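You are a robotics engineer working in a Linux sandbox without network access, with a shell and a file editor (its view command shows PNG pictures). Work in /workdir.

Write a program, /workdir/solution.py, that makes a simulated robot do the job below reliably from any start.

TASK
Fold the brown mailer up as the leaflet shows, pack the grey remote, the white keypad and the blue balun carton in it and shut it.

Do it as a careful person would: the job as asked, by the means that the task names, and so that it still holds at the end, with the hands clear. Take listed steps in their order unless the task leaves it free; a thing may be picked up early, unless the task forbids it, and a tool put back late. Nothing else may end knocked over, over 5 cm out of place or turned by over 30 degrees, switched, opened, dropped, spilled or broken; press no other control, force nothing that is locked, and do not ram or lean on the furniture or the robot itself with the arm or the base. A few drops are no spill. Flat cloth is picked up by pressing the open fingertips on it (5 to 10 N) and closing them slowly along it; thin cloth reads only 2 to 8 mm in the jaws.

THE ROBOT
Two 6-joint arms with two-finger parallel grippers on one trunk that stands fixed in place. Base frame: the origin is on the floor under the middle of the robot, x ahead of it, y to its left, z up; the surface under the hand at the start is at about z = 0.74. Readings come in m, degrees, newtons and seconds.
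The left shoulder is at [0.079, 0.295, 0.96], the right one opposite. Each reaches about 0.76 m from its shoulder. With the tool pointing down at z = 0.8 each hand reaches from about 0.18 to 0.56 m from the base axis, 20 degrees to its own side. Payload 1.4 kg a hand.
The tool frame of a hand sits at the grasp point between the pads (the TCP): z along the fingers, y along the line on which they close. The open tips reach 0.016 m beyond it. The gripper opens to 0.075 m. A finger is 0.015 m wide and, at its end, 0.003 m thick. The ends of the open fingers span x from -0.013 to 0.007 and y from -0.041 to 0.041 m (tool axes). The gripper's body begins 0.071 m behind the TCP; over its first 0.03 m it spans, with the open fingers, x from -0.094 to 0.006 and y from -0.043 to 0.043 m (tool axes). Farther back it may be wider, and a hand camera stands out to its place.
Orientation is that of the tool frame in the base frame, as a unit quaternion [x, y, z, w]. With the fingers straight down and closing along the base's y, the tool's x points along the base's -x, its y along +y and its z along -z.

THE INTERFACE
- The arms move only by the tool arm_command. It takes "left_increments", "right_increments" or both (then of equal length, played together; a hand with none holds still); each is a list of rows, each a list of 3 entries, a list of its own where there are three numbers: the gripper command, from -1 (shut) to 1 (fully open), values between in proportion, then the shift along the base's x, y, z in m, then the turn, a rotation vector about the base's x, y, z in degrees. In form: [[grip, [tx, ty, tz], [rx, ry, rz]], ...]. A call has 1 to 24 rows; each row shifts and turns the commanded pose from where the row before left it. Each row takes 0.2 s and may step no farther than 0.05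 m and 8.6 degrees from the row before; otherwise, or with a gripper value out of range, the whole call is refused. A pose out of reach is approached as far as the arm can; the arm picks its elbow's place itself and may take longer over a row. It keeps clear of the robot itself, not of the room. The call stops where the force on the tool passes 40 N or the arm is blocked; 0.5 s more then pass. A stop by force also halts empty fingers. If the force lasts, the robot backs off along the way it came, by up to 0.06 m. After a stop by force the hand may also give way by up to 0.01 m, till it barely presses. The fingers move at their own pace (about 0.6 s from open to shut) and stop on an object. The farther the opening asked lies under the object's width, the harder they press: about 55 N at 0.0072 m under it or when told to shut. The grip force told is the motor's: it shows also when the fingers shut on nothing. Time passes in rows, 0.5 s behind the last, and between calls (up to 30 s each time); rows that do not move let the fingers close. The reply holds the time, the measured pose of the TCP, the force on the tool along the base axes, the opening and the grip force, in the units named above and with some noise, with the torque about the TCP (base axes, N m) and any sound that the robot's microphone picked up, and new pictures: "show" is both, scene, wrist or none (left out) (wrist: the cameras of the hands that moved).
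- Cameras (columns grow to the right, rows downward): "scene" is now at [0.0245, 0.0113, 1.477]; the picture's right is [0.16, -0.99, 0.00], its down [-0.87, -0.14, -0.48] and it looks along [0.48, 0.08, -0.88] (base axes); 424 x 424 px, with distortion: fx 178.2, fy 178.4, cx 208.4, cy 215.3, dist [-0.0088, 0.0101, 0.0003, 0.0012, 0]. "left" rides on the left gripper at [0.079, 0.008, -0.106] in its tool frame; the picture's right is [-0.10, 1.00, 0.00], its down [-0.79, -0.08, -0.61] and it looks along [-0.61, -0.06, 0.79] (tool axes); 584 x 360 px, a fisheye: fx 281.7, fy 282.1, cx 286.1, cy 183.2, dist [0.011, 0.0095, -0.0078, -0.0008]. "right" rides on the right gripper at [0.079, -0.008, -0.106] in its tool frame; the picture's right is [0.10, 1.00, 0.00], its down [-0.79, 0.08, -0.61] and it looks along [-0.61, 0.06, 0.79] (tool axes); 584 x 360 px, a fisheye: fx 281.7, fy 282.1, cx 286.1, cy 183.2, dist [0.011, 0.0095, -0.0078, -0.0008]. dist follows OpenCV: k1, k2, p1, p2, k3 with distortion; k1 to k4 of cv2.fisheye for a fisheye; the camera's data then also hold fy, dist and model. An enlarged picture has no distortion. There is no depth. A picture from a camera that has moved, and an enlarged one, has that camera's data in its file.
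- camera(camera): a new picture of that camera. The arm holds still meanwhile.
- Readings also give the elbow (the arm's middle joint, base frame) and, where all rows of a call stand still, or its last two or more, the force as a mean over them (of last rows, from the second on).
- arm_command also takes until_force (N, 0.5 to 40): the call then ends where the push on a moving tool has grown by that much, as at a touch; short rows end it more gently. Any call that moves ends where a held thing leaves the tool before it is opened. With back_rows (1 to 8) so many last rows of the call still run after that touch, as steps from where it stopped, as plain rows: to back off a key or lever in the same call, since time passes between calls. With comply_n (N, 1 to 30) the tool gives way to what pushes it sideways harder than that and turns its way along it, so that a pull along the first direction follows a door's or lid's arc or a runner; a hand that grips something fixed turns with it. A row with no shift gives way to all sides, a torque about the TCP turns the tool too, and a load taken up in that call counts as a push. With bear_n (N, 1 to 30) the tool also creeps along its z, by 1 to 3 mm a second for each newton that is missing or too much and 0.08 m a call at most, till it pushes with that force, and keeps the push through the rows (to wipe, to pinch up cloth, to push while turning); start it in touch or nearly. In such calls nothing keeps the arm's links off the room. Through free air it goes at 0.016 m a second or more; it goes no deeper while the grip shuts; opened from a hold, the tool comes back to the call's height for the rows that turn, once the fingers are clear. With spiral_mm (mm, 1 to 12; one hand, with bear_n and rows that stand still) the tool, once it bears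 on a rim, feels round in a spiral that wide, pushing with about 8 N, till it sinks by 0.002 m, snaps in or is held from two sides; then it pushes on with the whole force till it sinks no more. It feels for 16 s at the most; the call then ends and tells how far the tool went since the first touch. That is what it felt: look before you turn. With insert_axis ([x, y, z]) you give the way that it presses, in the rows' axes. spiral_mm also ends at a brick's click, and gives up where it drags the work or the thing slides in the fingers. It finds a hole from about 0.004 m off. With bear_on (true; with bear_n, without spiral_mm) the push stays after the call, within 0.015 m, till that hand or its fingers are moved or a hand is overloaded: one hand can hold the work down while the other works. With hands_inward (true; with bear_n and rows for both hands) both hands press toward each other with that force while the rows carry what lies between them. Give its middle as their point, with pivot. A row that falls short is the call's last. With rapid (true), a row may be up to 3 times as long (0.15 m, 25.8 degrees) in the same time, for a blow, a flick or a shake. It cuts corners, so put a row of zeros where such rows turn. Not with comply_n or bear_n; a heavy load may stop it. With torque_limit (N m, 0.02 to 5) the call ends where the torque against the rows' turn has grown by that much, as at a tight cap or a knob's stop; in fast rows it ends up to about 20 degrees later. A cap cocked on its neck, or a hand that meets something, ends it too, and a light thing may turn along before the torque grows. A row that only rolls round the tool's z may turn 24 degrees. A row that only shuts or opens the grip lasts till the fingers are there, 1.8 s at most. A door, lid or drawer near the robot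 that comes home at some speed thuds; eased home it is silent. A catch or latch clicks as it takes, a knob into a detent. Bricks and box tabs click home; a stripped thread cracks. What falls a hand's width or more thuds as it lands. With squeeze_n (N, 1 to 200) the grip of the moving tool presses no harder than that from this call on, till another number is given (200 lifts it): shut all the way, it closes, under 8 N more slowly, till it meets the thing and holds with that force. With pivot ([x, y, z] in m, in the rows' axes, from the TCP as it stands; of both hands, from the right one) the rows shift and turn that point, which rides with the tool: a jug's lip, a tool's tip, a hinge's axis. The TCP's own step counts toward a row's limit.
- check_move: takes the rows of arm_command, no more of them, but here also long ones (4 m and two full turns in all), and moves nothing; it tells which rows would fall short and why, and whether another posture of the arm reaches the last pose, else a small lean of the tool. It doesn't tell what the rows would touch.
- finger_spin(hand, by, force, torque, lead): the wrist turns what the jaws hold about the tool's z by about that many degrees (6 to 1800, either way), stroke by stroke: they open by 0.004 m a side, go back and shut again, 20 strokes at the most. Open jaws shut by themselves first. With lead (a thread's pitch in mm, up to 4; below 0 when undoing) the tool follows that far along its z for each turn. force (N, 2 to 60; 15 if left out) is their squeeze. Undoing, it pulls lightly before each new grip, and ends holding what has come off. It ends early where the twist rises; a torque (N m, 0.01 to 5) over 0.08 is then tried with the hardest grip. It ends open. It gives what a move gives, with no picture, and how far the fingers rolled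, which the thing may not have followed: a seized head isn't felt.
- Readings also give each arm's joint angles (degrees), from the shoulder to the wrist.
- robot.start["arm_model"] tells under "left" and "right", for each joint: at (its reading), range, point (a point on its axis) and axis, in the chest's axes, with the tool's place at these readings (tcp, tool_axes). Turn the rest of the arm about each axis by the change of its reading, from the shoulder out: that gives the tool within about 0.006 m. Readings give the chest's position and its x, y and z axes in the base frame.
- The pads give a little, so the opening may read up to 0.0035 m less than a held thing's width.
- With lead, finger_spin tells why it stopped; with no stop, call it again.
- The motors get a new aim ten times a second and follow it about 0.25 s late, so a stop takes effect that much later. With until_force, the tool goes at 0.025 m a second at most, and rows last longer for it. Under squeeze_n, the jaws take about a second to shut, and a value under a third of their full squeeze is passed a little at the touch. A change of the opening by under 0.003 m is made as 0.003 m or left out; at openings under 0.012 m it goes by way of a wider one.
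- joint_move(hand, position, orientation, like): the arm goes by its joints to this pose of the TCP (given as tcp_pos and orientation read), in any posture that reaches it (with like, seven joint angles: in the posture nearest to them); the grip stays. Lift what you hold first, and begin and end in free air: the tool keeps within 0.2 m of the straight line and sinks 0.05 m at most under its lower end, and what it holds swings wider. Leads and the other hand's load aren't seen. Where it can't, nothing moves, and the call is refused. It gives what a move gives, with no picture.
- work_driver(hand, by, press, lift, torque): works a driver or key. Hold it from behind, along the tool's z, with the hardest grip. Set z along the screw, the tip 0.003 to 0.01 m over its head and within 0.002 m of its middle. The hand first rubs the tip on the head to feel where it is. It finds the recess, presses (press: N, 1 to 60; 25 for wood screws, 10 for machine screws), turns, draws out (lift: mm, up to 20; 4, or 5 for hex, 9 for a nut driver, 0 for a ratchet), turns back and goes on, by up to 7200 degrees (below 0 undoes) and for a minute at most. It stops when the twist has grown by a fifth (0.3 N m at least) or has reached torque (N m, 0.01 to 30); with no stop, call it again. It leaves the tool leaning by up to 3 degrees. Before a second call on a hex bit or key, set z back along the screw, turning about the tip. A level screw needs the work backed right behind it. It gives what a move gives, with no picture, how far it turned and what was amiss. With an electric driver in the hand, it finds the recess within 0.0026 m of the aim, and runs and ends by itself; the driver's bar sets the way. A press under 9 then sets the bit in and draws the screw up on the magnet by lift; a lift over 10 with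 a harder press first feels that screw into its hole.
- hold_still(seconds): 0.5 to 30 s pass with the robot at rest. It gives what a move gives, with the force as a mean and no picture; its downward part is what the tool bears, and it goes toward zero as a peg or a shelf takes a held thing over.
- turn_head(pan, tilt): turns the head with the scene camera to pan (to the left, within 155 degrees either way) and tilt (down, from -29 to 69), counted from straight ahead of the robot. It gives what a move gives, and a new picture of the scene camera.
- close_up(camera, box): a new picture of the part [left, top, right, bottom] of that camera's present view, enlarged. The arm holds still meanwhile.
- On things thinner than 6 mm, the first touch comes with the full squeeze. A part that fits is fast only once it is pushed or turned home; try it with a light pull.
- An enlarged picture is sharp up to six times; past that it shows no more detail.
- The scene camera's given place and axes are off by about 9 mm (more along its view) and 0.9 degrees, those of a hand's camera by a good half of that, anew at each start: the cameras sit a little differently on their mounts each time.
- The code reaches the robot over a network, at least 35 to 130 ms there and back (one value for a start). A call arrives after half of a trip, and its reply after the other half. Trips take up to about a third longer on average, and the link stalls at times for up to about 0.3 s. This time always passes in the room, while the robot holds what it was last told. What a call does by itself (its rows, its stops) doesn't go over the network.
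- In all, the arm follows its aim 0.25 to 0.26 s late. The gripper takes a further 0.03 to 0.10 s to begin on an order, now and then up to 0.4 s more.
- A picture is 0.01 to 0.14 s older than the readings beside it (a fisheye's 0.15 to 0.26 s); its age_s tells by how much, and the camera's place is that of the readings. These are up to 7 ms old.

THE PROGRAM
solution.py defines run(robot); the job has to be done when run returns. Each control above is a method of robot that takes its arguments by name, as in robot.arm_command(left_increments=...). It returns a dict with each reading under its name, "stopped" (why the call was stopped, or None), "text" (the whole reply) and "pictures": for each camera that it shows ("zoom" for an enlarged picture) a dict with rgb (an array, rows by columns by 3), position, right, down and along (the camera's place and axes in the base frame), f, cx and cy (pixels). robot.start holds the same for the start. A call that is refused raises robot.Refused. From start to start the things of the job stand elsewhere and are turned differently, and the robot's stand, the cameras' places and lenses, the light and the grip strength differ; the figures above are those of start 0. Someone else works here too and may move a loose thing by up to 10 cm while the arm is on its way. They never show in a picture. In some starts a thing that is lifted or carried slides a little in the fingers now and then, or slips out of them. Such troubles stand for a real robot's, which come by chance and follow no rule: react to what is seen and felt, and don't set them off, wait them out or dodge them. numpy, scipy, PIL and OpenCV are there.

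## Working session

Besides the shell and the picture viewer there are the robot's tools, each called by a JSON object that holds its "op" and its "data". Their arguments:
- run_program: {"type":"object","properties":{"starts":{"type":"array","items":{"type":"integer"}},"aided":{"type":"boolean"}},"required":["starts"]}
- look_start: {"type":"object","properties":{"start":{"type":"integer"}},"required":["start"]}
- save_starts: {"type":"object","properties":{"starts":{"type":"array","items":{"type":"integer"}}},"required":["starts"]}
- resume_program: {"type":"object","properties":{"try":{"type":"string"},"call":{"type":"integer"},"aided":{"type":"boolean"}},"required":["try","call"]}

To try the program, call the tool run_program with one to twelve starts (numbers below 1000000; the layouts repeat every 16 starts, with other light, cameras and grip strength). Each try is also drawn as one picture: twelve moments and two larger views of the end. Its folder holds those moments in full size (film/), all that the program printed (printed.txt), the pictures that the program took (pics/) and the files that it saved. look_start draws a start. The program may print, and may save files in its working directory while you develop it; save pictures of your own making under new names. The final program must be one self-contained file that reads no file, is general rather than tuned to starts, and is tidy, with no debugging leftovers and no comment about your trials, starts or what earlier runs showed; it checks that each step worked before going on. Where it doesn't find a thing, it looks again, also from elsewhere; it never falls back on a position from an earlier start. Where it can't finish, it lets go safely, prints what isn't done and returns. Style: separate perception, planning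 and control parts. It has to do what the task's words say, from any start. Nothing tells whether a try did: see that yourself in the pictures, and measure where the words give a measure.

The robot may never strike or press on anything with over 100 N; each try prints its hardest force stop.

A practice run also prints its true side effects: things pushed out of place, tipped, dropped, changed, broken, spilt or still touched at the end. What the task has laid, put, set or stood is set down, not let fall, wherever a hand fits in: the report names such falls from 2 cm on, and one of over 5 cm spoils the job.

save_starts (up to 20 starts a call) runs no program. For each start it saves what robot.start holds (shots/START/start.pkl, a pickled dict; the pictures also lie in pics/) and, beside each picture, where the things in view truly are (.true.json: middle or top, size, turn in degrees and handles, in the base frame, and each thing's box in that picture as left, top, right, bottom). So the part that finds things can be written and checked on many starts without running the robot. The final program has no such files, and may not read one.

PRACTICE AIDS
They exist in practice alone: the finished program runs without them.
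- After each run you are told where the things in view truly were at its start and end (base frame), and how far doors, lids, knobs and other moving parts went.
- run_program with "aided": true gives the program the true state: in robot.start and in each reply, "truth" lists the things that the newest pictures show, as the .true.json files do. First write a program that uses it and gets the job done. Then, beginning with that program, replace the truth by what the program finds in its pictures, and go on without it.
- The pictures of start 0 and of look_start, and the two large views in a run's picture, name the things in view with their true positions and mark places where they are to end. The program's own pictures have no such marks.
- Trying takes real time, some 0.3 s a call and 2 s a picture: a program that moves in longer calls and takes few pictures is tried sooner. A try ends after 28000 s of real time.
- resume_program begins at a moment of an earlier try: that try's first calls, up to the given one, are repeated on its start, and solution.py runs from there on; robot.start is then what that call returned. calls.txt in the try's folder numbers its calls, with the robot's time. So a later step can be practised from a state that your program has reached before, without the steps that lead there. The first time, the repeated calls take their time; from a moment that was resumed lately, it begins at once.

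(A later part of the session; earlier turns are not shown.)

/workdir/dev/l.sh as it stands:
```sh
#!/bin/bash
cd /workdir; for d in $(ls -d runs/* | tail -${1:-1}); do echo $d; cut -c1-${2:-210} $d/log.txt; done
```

```bash
cd /workdir; dev/l.sh
```

```text
runs/027_start5
  NOTE 3 right hand would fall short : row 22 (row 22: the arm would meet the robot's body; short by 0.01 m and 0.0 degrees; no clear posture reaches the last pose from here; it does with t
  NOTE 4 right hand would fall short : row 22 (row 22: the arm would meet the robot's body; short by 0.011 m and 0.0 degrees; no clear posture reaches the last pose from here; it does with 
  NOTE 5 right hand would fall short : row 22 (row 22: the arm would meet the robot's body; short by 0.011 m and 0.0 degrees; no clear posture reaches the last pose from here; it does with 
  NOTE 6 right hand would fall short : row 19, 20, 21, 22 (row 19: the arm would meet the robot's body; short by 0.007 m and 0.0 degrees; no clear posture reaches the last pose from here; i
  NOTE 7 right hand would fall short : row 19, 20, 21, 22 (row 19: the arm would meet the robot's body; short by 0.01 m and 0.0 degrees; no clear posture reaches the last pose from here; it
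  NOTE 8 right hand would fall short : row 21, 22 (row 21: the arm would meet the robot's body; short by 0.008 m and 0.0 degrees; no clear posture reaches the last pose from here; it does w
cam back 756 [(0, '160 B'), (-80, '160 B'), (-160, '160 B'), (-240, '196 B'), (-320, '196 B'), (-400, '172 B')]
  NOTE 9 right hand would fall short : row 22 (row 22: the arm would meet the robot's body; short by 0.011 m and 0.0 degrees; no clear posture reaches the last pose from here)
  NOTE 10 right hand would fall short : row 22 (row 22: the arm would meet the robot's body; short by 0.011 m and 0.0 degrees; no clear posture reaches the last pose from here)
  NOTE 11 right hand would fall short : row 22 (row 22: the arm would meet the robot's body; short by 0.012 m and 0.0 degrees; no clear posture reaches the last pose from here)
  NOTE 12 right hand would fall short : row 19, 20, 21, 22 (row 19: the arm would meet the robot's body; short by 0.014 m and 0.0 degrees; no clear posture reaches the last pose from here)
  NOTE 13 right hand would fall short : row 17, 18, 19, 20, 21, 22 (row 17: the arm would meet the robot's body; short by 0.003 m and 0.0 degrees; no clear posture reaches the last pose from
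  NOTE 14 right hand would fall short : row 22 (row 22: the arm would meet the robot's body; short by 0.011 m and 0.0 degrees; no clear posture reaches the last pose from here)
cam back 850 [(0, '160 B'), (-80, '160 B'), (-160, '160 B'), (-240, '196 B'), (-320, '220 B'), (-400, '160 B')]
  NOTE 15 right hand would fall short : row 17, 18, 19, 20, 21, 22 (row 17: the arm would meet the robot's body; short by 0.007 m and 0.0 degrees; no clear posture reaches the last pose from
  NOTE 16 right hand would fall short : row 17, 18, 19, 20, 21, 22 (row 17: the arm would meet the robot's body; short by 0.008 m and 0.0 degrees; no clear posture reaches the last pose from
  NOTE 17 right hand would fall short : row 17, 18, 19, 20, 21, 22 (row 17: the arm would meet the robot's body; short by 0.008 m and 0.0 degrees; no clear posture reaches the last pose from
  NOTE 18 right hand would fall short : row 17, 18, 19, 20, 21, 22 (row 17: the arm would meet the robot's body; short by 0.007 m and 0.0 degrees; no clear posture reaches the last pose from
  NOTE 19 right hand would fall short : row 17, 18, 19, 20, 21, 22 (row 17: the arm would meet the robot's body; short by 0.008 m and 0.0 degrees; no clear posture reaches the last pose from
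  NOTE 20 right hand would fall short : row 17, 18, 19, 20, 21, 22 (row 17: the arm would meet the robot's body; short by 0.007 m and 0.0 degrees; no clear posture reaches the last pose from
cam right 756 [(0, '220 B'), (-80, '220 B'), (-160, '220 B'), (-240, '220 B'), (-320, '220 B'), (-400, '220 B')]
  NOTE 21 right hand would fall short : row 19, 20, 21, 22 (row 19: the arm would meet the robot's body; short by 0.013 m and 0.0 degrees; no clear posture reaches the last pose from here)
  NOTE 22 right hand would fall short : row 19, 20, 21, 22 (row 19: the arm would meet the robot's body; short by 0.013 m and 0.0 degrees; no clear posture reaches the last pose from here)
  NOTE 23 right hand would fall short : row 19, 20, 21, 22 (row 19: the arm would meet the robot's body; short by 0.013 m and 0.0 degrees; no clear posture reaches the last pose from here)
  NOTE 24 right hand would fall short : row 19, 20, 21, 22 (row 19: the arm would meet the robot's body; short by 0.012 m and 0.0 degrees; no clear posture reaches the last pose from here)
  NOTE 25 right hand would fall short : row 19, 20, 21, 22 (row 19: the arm would meet the robot's body; short by 0.012 m and 0.0 degrees; no clear posture reaches the last pose from here)
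  NOTE 26 right hand would fall short : row 19, 20, 21, 22 (row 19: the arm would meet the robot's body; short by 0.012 m and 0.0 degrees; no clear posture reaches the last pose from here)
cam right 850 [(0, '196 B'), (-80, '196 B'), (-160, '196 B'), (-240, '196 B'), (-320, '196 B'), (-400, '196 B')]
  NOTE 27 right hand would fall short : row 10, 11, 12, 13, 14, 15, 16, 17, 18, 19, 20, 21, 22 (row 10: the arm would meet the robot's body; short by 0.011 m and 0.0 degrees; no clear postur
  NOTE 28 right hand would fall short : row 10, 11, 12, 13, 14, 15, 16, 17, 18, 19, 20, 21, 22 (row 10: the arm would meet the robot's body; short by 0.011 m and 0.0 degrees; no clear postur
  NOTE 29 right hand would fall short : row 10, 11, 12, 13, 14, 15, 16, 17, 18, 19, 20, 21, 22 (row 10: the arm would meet the robot's body; short by 0.011 m and 0.0 degrees; no clear postur
  NOTE 30 right hand would fall short : row 10, 11, 12, 13, 14, 15, 16, 17, 18, 19, 20, 21, 22 (row 10: the arm would meet the robot's body; short by 0.01 m and 0.0 degrees; no clear posture
  NOTE 31 right hand would fall short : row 10, 11, 12, 13, 14, 15, 16, 17, 18, 19, 20, 21, 22 (row 10: the arm would meet the robot's body; short by 0.01 m and 0.0 degrees; no clear posture
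  NOTE 32 right hand would fall short : row 10, 11, 12, 13, 14, 15, 16, 17, 18, 19, 20, 21, 22 (row 10: the arm would meet the robot's body; short by 0.01 m and 0.0 degrees; no clear posture
cam back tilt30 756 [(0, '304 B'), (-80, '304 B'), (-160, '304 B'), (-240, '304 B'), (-320, '304 B'), (-400, '304 B')]
  NOTE 33 right hand would fall short : row 21, 22 (row 21: the arm would meet the robot's body; short by 0.005 m and 0.0 degrees; no clear posture reaches the last pose from here)
  NOTE 34 right hand would fall short : row 21, 22 (row 21: the arm would meet the robot's body; short by 0.005 m and 0.0 degrees; no clear posture reaches the last pose from here)
  NOTE 35 right hand would fall short : row 21, 22 (row 21: the arm would meet the robot's body; short by 0.005 m and 0.0 degrees; no clear posture reaches the last pose from here)
  NOTE 36 right hand would fall short : row 16, 17, 18, 19, 20, 21, 22 (row 16: the arm would meet the robot's body; short by 0.011 m and 0.0 degrees; no clear posture reaches the last pose 
  NOTE 37 right hand would fall short : row 15, 16, 17, 18, 19, 20, 21, 22 (row 15: the arm would meet the robot's body; short by 0.013 m and 0.0 degrees; no clear posture reaches the last p
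  NOTE 38 right hand would fall short : row 21, 22 (row 21: the arm would meet the robot's body; short by 0.005 m and 0.0 degrees; no clear posture reaches the last pose from here)
cam back tilt30 850 [(0, '172 B'), (-80, '172 B'), (-160, '172 B'), (-240, '232 B'), (-320, '244 B'), (-400, '172 B')]
  NOTE 39 right hand would fall short : row 14, 15, 16, 17, 18, 19, 20, 21, 22 (row 14: the arm would meet the robot's body; short by 0.011 m and 0.0 degrees; no clear posture reaches the la
  NOTE 40 right hand would fall short : row 14, 15, 16, 17, 18, 19, 20, 21, 22 (row 14: the arm would meet the robot's body; short by 0.011 m and 0.0 degrees; no clear posture reaches the la
  NOTE 41 right hand would fall short : row 14, 15, 16, 17, 18, 19, 20, 21, 22 (row 14: the arm would meet the robot's body; short by 0.01 m and 0.0 degrees; no clear posture reaches the las
  NOTE 42 right hand would fall short : row 14, 15, 16, 17, 18, 19, 20, 21, 22 (row 14: the arm would meet the robot's body; short by 0.012 m and 0.0 degrees; no clear posture reaches the la
  NOTE 43 right hand would fall short : row 14, 15, 16, 17, 18, 19, 20, 21, 22 (row 14: the arm would meet the robot's body; short by 0.011 m and 0.0 degrees; no clear posture reaches the la
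  NOTE 44 right hand would fall short : row 22 (row 22: the arm would meet the robot's body; short by 0.011 m and 0.0 degrees; no clear posture reaches the last pose from here)
cam back side40 756 [(0, '256 B'), (-80, '256 B'), (-160, '256 B'), (-240, '256 B'), (-320, '256 B'), (-400, '160 B')]
  NOTE 45 right hand would fall short : row 22 (row 22: the arm would meet the robot's body; short by 0.011 m and 0.0 degrees; no clear posture reaches the last pose from here)
  NOTE 46 right hand would fall short : row 22 (row 22: the arm would meet the robot's body; short by 0.012 m and 0.0 degrees; no clear posture reaches the last pose from here)
  NOTE 47 right hand would fall short : row 20, 21, 22 (row 20: the arm would meet the robot's body; short by 0.012 m and 0.0 degrees; no clear posture reaches the last pose from here)
  NOTE 48 right hand would fall short : row 17, 18, 19, 20, 21, 22 (row 17: the arm would meet the robot's body; short by 0.004 m and 0.0 degrees; no clear posture reaches the last pose from
  NOTE 49 right hand would fall short : row 22 (row 22: the arm would meet the robot's body; short by 0.011 m and 0.0 degrees; no clear posture reaches the last pose from here)
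  NOTE 50 right hand would fall short : row 22 (row 22: the arm would meet the robot's body; short by 0.011 m and 0.0 degrees; no clear posture reaches the last pose from here)
cam back side40 850 [(0, '160 B'), (-80, '160 B'), (-160, '184 B'), (-240, '220 B'), (-320, '160 B'), (-400, '160 B')]
pressed 1 tip [-29.5  -1.2   1.1] err [-3.   5.5 11.8] rot [ 1.7  1.2 -0. ] F [ 2.9  2.6 20.2]
 #55 t14  | box 373 -6 -83.0 
0 tip [243.3  -4.2  -1.2] box [0. 0.] F [ 2.3 -3.1  3.8] holder [-28.9  -0.3   3.5] [-0.5  0.5  3.5]
1 tip [241.9  -4.4  -1.2] box [0. 0.] F [ 3.3 -2.2  6.7] holder [-28.9  -0.3   3.5] [ 0.1 -0.1  4.3]
2 tip [238.8  -4.6  -1.1] box [0. 0.] F [ 3.5 -0.2  4.3] holder [-28.9  -0.3   3.5] [-0.4 -0.2  4.6]
3 tip [233.9  -4.3  -1. ] box [0. 0.] F [ 4.1 -4.7  4. ] holder [-29.   -0.4   3.5] [-0.4  0.1  4.1]
4 tip [229.6  -4.4  -1.3] box [-4.1 -0.5] F [ 5.2 -4.8  5.3] holder [-29.8  -0.9   3.6] [-1.2 -0.8  4.5]
5 tip [223.9  -4.4  -1.3] box [-10.    0.2] F [ 5.1 -0.1  6.3] holder [-30.5  -1.1   3.6] [-0.4 -0.6  4.1]
6 tip [218.5  -5.   -1.4] box [-15.1  -0.2] F [ 5.7 -1.2  5.9] holder [-31.   -1.3   3.6] [-0.3 -0.9  3.7]
7 tip [211.1  -4.9  -1.3] box [-22.1   0.7] F [ 4.6 -0.8  6. ] holder [-31.6  -1.4   3.6] [-0.7 -0.8  2.9]
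[-22.1   0.7]
```

```bash
cd /workdir; ls; ls src dev; cat src/a_geom.py; cat src/d_control.py
```

```text
__pycache__
dev
pics
runs
shots
solution.py
src
start0
dev:
e1.py
e2.py
e3.py
e4.py
e5.py
e6.py
e7.py
exp.py
kin.py
l.sh
lib0.py
mk.sh
model0.py
mont.py
off.py
rec.py
t1.py
t2.py
t3.py
t4.py
util.py
x1.py
x2.py
x3.py
x4.py
xh.py

src:
a_geom.py
d_control.py
import cv2
import numpy as np
from scipy.spatial.transform import Rotation

# ---------------------------------------------------------------------------
# Geometry. Lengths are millimetres and angles degrees throughout.
# ---------------------------------------------------------------------------

SIDES = (1, -1)
HAND_NAME = {1: 'right', -1: 'left'}
UP = np.array([0.0, 0.0, 1.0])
TABLE_Z = 740.0


def sin(a):
    return np.sin(np.radians(a))


def cos(a):
    return np.cos(np.radians(a))


def atan2(y, x):
    return np.degrees(np.arctan2(y, x))


def wrap(a, period=360.0):
    return (a + period / 2) % period - period / 2


def vec(*xs):
    return np.array(xs, float)


def norm(v):
    return float(np.linalg.norm(v))


def unit(v):
    return np.asarray(v, float) / norm(v)


def turn(rotation_vector):
    return cv2.Rodrigues(np.radians(np.asarray(rotation_vector, float)))[0]


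def turn_z(a):
    return turn((0, 0, a))


def turn_vector(matrix):
    return Rotation.from_matrix(matrix).as_rotvec(degrees=True)


class Pose:
    """A rigid placement: rotation R and position p."""

    def __init__(self, R=None, p=(0, 0, 0)):
        self.R = np.eye(3) if R is None else R
        self.p = np.array(p, float)

    def __matmul__(self, other):
        return Pose(self.R @ other.R, self.R @ other.p + self.p)

    def __call__(self, points):
        return np.asarray(points, float) @ self.R.T + self.p

    def inverse(self):
        return Pose(self.R.T, -self.R.T @ self.p)

    def shifted(self, offset):
        return Pose(self.R, self.p + offset)

    @property
    def yaw(self):
        return atan2(self.R[1, 0], self.R[0, 0])


def flat_pose(x, y, yaw, z=TABLE_Z):
    return Pose(turn_z(yaw), (x, y, z))


def pointing(azimuth, tilt, roll=0.0):
    """Tool axes with the fingers leaning by tilt toward azimuth; at roll 0 the camera trails."""
    z = vec(cos(azimuth) * sin(tilt), sin(azimuth) * sin(tilt), -cos(tilt))
    x = vec(-cos(azimuth) * cos(tilt), -sin(azimuth) * cos(tilt), -sin(tilt))
    return np.column_stack([x, np.cross(z, x), z]) @ turn_z(roll)


# ---------------------------------------------------------------------------
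# The arms
# ---------------------------------------------------------------------------

JOINT_RANGE = np.array([[-148, 173], [-88, 118], [2, 175], [-88, 88], [2, 178], [-118, 118]], float)
UPPER_ARM, FOREARM, FOREARM_KINK, WRIST_LINK = 264.0, 252.3, 13.76, 73.7
WRIST_IN_TOOL = vec(-44.0, 0.0, -166.4)
TIP = 16.0
OPEN = 75.0


def shoulder(side):
    return vec(60.0, -300.0 * side, 960.0)


def joints_for(side, tool):
    """Joint angles that reach a tool pose, or None beyond the arm's length."""
    reach = tool(WRIST_IN_TOOL) - shoulder(side)
    heading = atan2(reach[1], reach[0])
    out, across = vec(cos(heading), sin(heading), 0), vec(-sin(heading), cos(heading), 0)
    x, z = tool.R[:, 0], tool.R[:, 2]
    pitch = atan2(z @ out, z[2]) % 360
    link = out * sin(pitch) + UP * cos(pitch)
    reach = reach - WRIST_LINK * link
    r, h = reach @ out - 20.0, reach[2]
    c = (r * r + h * h - UPPER_ARM ** 2 - FOREARM ** 2) / (2 * UPPER_ARM * FOREARM)
    if abs(c) > 1:
        return None
    bend = np.degrees(np.arccos(c))
    q2 = atan2(r, h) - atan2(FOREARM * sin(bend), UPPER_ARM + FOREARM * cos(bend))
    q3 = bend + FOREARM_KINK
    x0 = np.cross(across, link)
    return vec(side * heading, q2, q3, pitch - q2 - q3, 90 - side * np.degrees(np.arcsin(z @ across)),
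               side * atan2(np.cross(x0, x) @ z, x0 @ x))


def arm_shape(side, q):
    """Tool pose and the chain (shoulder, elbow, forearm end, wrist) for joint angles q."""
    heading, pitch = side * q[0], q[1] + q[2] + q[3]
    out, across = vec(cos(heading), sin(heading), 0), vec(-sin(heading), cos(heading), 0)
    chain = [shoulder(side) + 20.0 * out]
    for length, a in ((UPPER_ARM, q[1]), (FOREARM, q[1] + q[2] - FOREARM_KINK), (WRIST_LINK, pitch)):
        chain.append(chain[-1] + length * (out * sin(a) + UP * cos(a)))
    link = out * sin(pitch) + UP * cos(pitch)
    swing = side * (90 - q[4])
    z, x = link * cos(swing) + across * sin(swing), np.cross(across, link)
    R = np.column_stack([x, np.cross(z, x), z]) @ turn_z(side * q[5])
    return Pose(R, chain[-1] - R @ WRIST_IN_TOOL), np.array(chain)


def joint_margin(side, tool):
    """Degrees left to the nearest joint limit; a nearly straight elbow counts as a limit."""
    q = joints_for(side, tool)
    if q is None:
        return -180.0
    return min(np.minimum(q - JOINT_RANGE[:, 0], JOINT_RANGE[:, 1] - q).min(), q[2] - FOREARM_KINK - 12)


JOINT_STIFFNESS = vec(350, 400, 550, 35, 17, 11)


def leaning(side, tool, force, point=(0, 0, TIP)):
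    """The pose to command so that a point of the tool, blocked where it is, presses with this force (N)."""
    q = joints_for(side, tool)
    if q is None:
        return tool
    before = arm_shape(side, q)[0]
    slopes = np.array([arm_shape(side, q + 0.1 * step)[0](point) - before(point) for step in np.eye(6)])
    torques = slopes @ np.asarray(force, float) / (1000 * np.radians(0.1))
    after = arm_shape(side, q + np.degrees(torques / JOINT_STIFFNESS))[0]
    return Pose(after.R @ before.R.T @ tool.R, tool.p + after.p - before.p)


# ---------------------------------------------------------------------------
# Control
# ---------------------------------------------------------------------------

ROW_TIME, ROWS_PER_CALL, ROW_TURN = 0.2, 24, 8.0
FAST, SLOW, CREEP = 200.0, 60.0, 25.0


class Setback(Exception):
    """A step did not go as planned."""


class Arms:
    """Drives both arms. Each has an aim (the wanted tool pose) and a bias that makes up for its softness."""

    def __init__(self, robot):
        self.robot = robot
        self.reading = robot.start
        self.aim = {s: self.tool(s) for s in SIDES}
        self.bias = {s: np.zeros(3) for s in SIDES}
        self.opening = {s: self.gap(s) for s in SIDES}

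    def tool(self, side):
        name = HAND_NAME[side]
        return Pose(Rotation.from_quat(self.reading[name + '_orientation']).as_matrix(),
                    1000 * np.array(self.reading[name + '_tcp_pos']))

    def gap(self, side):
        return 1000 * self.reading[HAND_NAME[side] + '_finger_gap']

    def force(self, side):
        return np.array(self.reading[HAND_NAME[side] + '_ft_force'])

    def wait(self, seconds):
        self.reading = self.robot.hold_still(seconds=seconds)

    def _between(self, side, a, b, speed):
        """Poses from a to b, one a row. Wide turns follow the joints, so that they stay within range."""
        swing = turn_vector(b.R @ a.R.T)
        qa, qb = joints_for(side, a), joints_for(side, b)
        by_joints = norm(swing) > 30 and qa is not None and qb is not None
        n = max(1, int(np.ceil(max(norm(b.p - a.p) / (speed * ROW_TIME), norm(swing) / ROW_TURN) - 1e-6)))
        while True:
            steps = np.arange(1, n + 1) / n
            turns = [arm_shape(side, qa + t * (qb - qa))[0].R if by_joints else turn(t * swing) @ a.R for t in steps]
            turns[-1] = b.R
            if all(norm(turn_vector(v @ u.T)) <= ROW_TURN + 0.3 for u, v in zip([a.R] + turns, turns)):
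                return [Pose(R, a.p + t * (b.p - a.p)) for R, t in zip(turns, steps)]
            n += 1

    def _rows(self, side, path, speed, keep_bias):
        """Rows for a path of poses; a plain number in it sets the opening from there on."""
        poses, openings, at, opening = [], [], self.aim[side], self.opening[side]
        for item in path:
            if isinstance(item, Pose):
                leg = self._between(side, at, item, speed)
                poses, openings, at = poses + leg, openings + [opening] * len(leg), item
            else:
                opening = float(item)
        if not poses or openings[-1] != opening:
            poses, openings = poses + [at], openings + [opening]
        fade = np.zeros(3) if keep_bias else self.bias[side] / len(poses)
        rows, at = [], self.aim[side]
        for pose, opening in zip(poses, openings):
            rows.append([opening / 37.5 - 1, ((pose.p - at.p - fade) / 1000).tolist(), turn_vector(pose.R @ at.R.T).tolist()])
            at = pose
        self.aim[side], self.opening[side] = at, opening
        self.bias[side] = self.bias[side] - fade * len(poses)
        return rows

    def _send(self, rows, **options):
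        """Plays rows for one or both hands; True where they ran to their end."""
        length = max(len(r) for r in rows.values())
        for r in rows.values():
            r += [[r[-1][0], [0, 0, 0], [0, 0, 0]]] * (length - len(r))
        for first in range(0, length, ROWS_PER_CALL):
            part = {HAND_NAME[s] + '_increments': r[first:first + ROWS_PER_CALL] for s, r in rows.items()}
            self.reading = self.robot.arm_command(show='none', **part, **options)
            if self.reading['stopped'] or any('out of reach' in key for key in self.reading):
                for side in rows:
                    self.aim[side], self.bias[side] = self.tool(side), np.zeros(3)
                return False
        return True

    def move_both(self, paths, speed=FAST, keep_bias=False, **options):
        return self._send({s: self._rows(s, path, speed, keep_bias) for s, path in paths.items()}, **options)

    def move(self, side, *path, **options):
        return self.move_both({side: path}, **options)

    def shift(self, side, offset, speed=SLOW, **options):
        return self.move(side, self.aim[side].shifted(offset), speed=speed, keep_bias=True, **options)

    def nudge(self, side, offset):
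        """Changes the command but not the aim."""
        offset = np.asarray(offset, float)
        self.bias[side] = self.bias[side] + offset
        return self._send({side: [[self.opening[side] / 37.5 - 1, (offset / 1000).tolist(), [0, 0, 0]]]})

    def settle(self, side, tolerance=1.0, axes=(1, 1, 1), tries=4, limit=18.0):
        """Nudges the arm until it reads what it aims at."""
        for _ in range(tries):
            error = (self.aim[side].p - self.tool(side).p) * axes
            if norm(error) <= tolerance or norm(self.bias[side] + error) > limit:
                break
            self.nudge(side, error)
        return norm((self.aim[side].p - self.tool(side).p) * axes)
```

```bash
cd /workdir; cat dev/rec.py; cat dev/xh.py; cat dev/x3.py; cat dev/mk.sh; cat dev/l.sh
```

```text
import pickle as _pickle
np.set_printoptions(precision=1, suppress=True, linewidth=200)
_LOG = open('log.txt', 'w')
def dbg(*a):
    _LOG.write(' '.join(('%.1f' % x) if isinstance(x, float) else str(x) for x in a) + '\n'); _LOG.flush()
_NAMES = {'front wall': 'front', 'back wall': 'back', 'lid': 'lid', 'tuck flap': 'tuck'}
for _s, _k in (('right', 'R'), ('left', 'L')):
    _NAMES.update({_s + ' front ear': 'fear' + _k, _s + ' back ear': 'bear' + _k, _s + ' outer wall': 'outer' + _k, _s + ' wall top': 'top' + _k, _s + ' inner wall': 'inner' + _k, _s + ' lid wing': 'wing' + _k})
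class Rec:
    """dev wrapper: keeps truth, logs stops and saves a record of calls"""
    def __init__(s, robot):
        s._r = robot; s.Refused = robot.Refused; s.truth = {}; s.ang = {}; s.calls = []; s.n = 0; s.t = 0; s.fresh = set()
        s.start = dict(robot.start); s._take('start', {}, robot.start)
        s.start.update(s.hold_still(seconds=0.5))
    def _take(s, name, kw, r):
        s.t = r.get('time_s', s.t)
        if r.get('truth'): s.fresh = set()
        for t in r.get('truth', []) or []:
            n = t['name'].replace('brown mailer ', ''); s.truth[n] = t
            if 'now' in t: s.ang[_NAMES.get(n, n)] = t['now']; s.fresh.add(_NAMES.get(n, n))
        if r.get('stopped') and 'until_force' not in kw: dbg('  STOP', s.n, r['stopped'][:90])
        for k, v in r.items():
            if k not in ('text', 'stopped') and (isinstance(v, str) or 'sound' in k) and 'times' not in k and 'stopped in' not in k and k not in ('taken', 'stops so far'): dbg('  NOTE', s.n, k, ':', str(v)[:150])
        s.calls.append(dict(n=s.n, name=name, kw=kw, ang=dict(s.ang), fresh=set(s.fresh), box=s.truth.get('brown mailer'),
                            r={k: v for k, v in r.items() if k not in ('pictures', 'text', 'truth', 'arm_model')}, pics=list(r.get('pictures', {}) or {}),
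                            items={k: v for k, v in s.truth.items() if k in ('grey remote', 'white keypad', 'blue balun carton')}))
    def __getattr__(s, name):
        f = getattr(s._r, name)
        def call(**kw):
            r = f(**kw); s.n += 1; s._take(name, kw, r); return r
        return call
    def save(s): _pickle.dump(s.calls, open('rec.pkl', 'wb'))
    def box(s):
        t = s.truth['brown mailer']; return flat_pose(1000 * t['centre'][0], 1000 * t['centre'][1], t['yaw'])
    def show(s, tag=''):
        t = s.truth.get('brown mailer')
        if t: dbg(tag, '#%d t%.0f' % (s.n, s.t), ' '.join('%s%s=%.0f' % (k, '' if k in s.fresh else '?', v) for k, v in s.ang.items() if abs(v) > 0.9), '| box', int(t['centre'][0] * 1000), int(t['centre'][1] * 1000), t['yaw'], ('tilt %s' % t['tilt']) if t['tilt'] else '')
    def zoom(s, X, half_mm):
        if not hasattr(s, 'scene'): s.scene = s.camera(camera='scene')['pictures']['scene']
        p = s.scene; d = np.array(X) / 1000 - p['position']; z = d @ p['along']
        u, v, h = p['cx'] + p['f'] * (d @ p['right']) / z, p['cy'] + p['f'] * (d @ p['down']) / z, p['f'] * half_mm / 1000 / z
        return s.close_up(camera='scene', box=[int(u - h), int(v - h), int(u + h), int(v + h)])
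def at(B,X,R,tip=(0,0,TIP)): return B@Pose(R,np.array(X,float)-R@np.array(tip,float))
def rep(s,tag,tip=(0,0,TIP)):
    T=A.tool(s); B=r.box(); dbg(tag,'tip',B.inverse()(T(tip)),'err',B.R.T@(T.p-A.aim[s].p),'rot',B.R.T@turn_vector(T.R@A.aim[s].R.T),'F',B.R.T@A.force(s))
def touch(s,depth=30,force=6):
    return not A.shift(s,-UP*depth,speed=CREEP,until_force=force)
def run(robot):
    global r,A
    r=Rec(robot); A=Arms(r)
    try: body()
    finally: r.save()
def grid(B,s,X): return B(vec(s*X[0],X[1],X[2]))
def press(s,X,R,gap,F=22):
    B=r.box(); tip=(6*np.sign(-R[2,0]) if abs(R[2,0])>0.05 else 0,0,TIP)
    A.move(s,gap,at(B,(X[0],X[1],110),R,tip),at(B,(X[0],X[1],25),R,tip)); A.settle(s,3,tries=1)
    touch(s,45); T=A.aim[s]; want=F
    for k in range(3):
        A.move(s,leaning(s,T,-UP*want,tip),speed=30); got=A.force(s)[2]
        if abs(got-F)<4: break
        want+=F-got
    rep(s,'pressed %d'%k,tip); r.show()
def release(s,up=100):
    A.move(s,A.tool(s),speed=SLOW); A.shift(s,UP*up,speed=FAST)
def drag_to(goal):
    R=pointing(90,0,-90)
    for k in range(3):
        B=r.box(); d=goal.p-B.p
        if norm(d)<8: break
        A.move(1,0,at(B,vec(0,30,60)+B.R.T@d/8,R),at(B,vec(0,30,18)+B.R.T@d/8*-1,R)); touch(1)
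        A.move(1,A.aim[1],A.aim[1],bear_n=4)
        A.shift(1,d/0.76+unit(d)*12,speed=80,bear_n=4); release(1,50); r.show('drag')
def lift_edge(s,X,az,roll,r0,to=45,tilt=15,F=4,gap=40,verbose=True):
    """X: point on the edge; az: push direction"""
    B=r.box(); R=pointing(az,tilt,roll); d=vec(cos(az),sin(az),0); tip=(0,-np.sign(R[:,1]@d)*gap/2,TIP); X=vec(*X,0)
    A.move(s,gap,at(B,X-7*d+UP*100,R,tip),at(B,X-7*d+UP*22,R,tip)); A.settle(s,1.5,tries=2)
    touch(s,32); rep(s,'touch',tip)
    A.shift(s,B.R@d*24,speed=20,bear_n=2); rep(s,'slid',tip)
    T=A.tool(s); T=Pose(B.R@R,T(tip)-B.R@R@tip)
    for th in (0,5,10,20,30,to):
        A.move(s,leaning(s,T.shifted(B.R@(d*r0*(1-cos(th))+UP*r0*sin(th))),B.R@(F*d),tip),speed=30)
        if verbose: rep(s,'lift %d'%th,tip); r.show()
    A.shift(s,B.R@(-d*40+UP*10)); r.show('lifted')
    return B.inverse()(T(tip))[2]
def body():
    r.scene=r.turn_head(pan=0,tilt=60)['pictures']['scene']
    A.move_both({1:[Pose(A.aim[1].R,(300,-330,930))],-1:[Pose(A.aim[-1].R,(300,330,930))]})
    press(-1,(-30,0),pointing(0,0,0),40)
    z0=lift_edge(1,(146.5,-85),180,90,51.7)
    B=r.box(); R=pointing(180,58,90)
    A.move(1,0,at(B,(185,-95,50),R),at(B,(165,-95,z0+5),R)); A.settle(1); rep(1,'ready'); r.zoom(B((120,-80,0)),100)
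    for x in (140,120,105): A.move(1,at(B,(x,-95,z0+4),R),speed=40,keep_bias=True); rep(1,'in'); r.show()
    r.zoom(B((120,-80,0)),100)
    for X in ((102,-95,12),(90,-97,14),(75,-97,16),(70,-90,35),(70,-75,45),(70,-60,45)): A.move(1,at(B,X,R),speed=40,keep_bias=True); rep(1,'up'); r.show()
    r.zoom(B((120,-80,0)),100)
#!/bin/bash
cd /workdir; cat src/*.py dev/rec.py "$@" > solution.py; python3 -m py_compile solution.py
#!/bin/bash
cd /workdir; for d in $(ls -d runs/* | tail -${1:-1}); do echo $d; cut -c1-${2:-210} $d/log.txt; done
```

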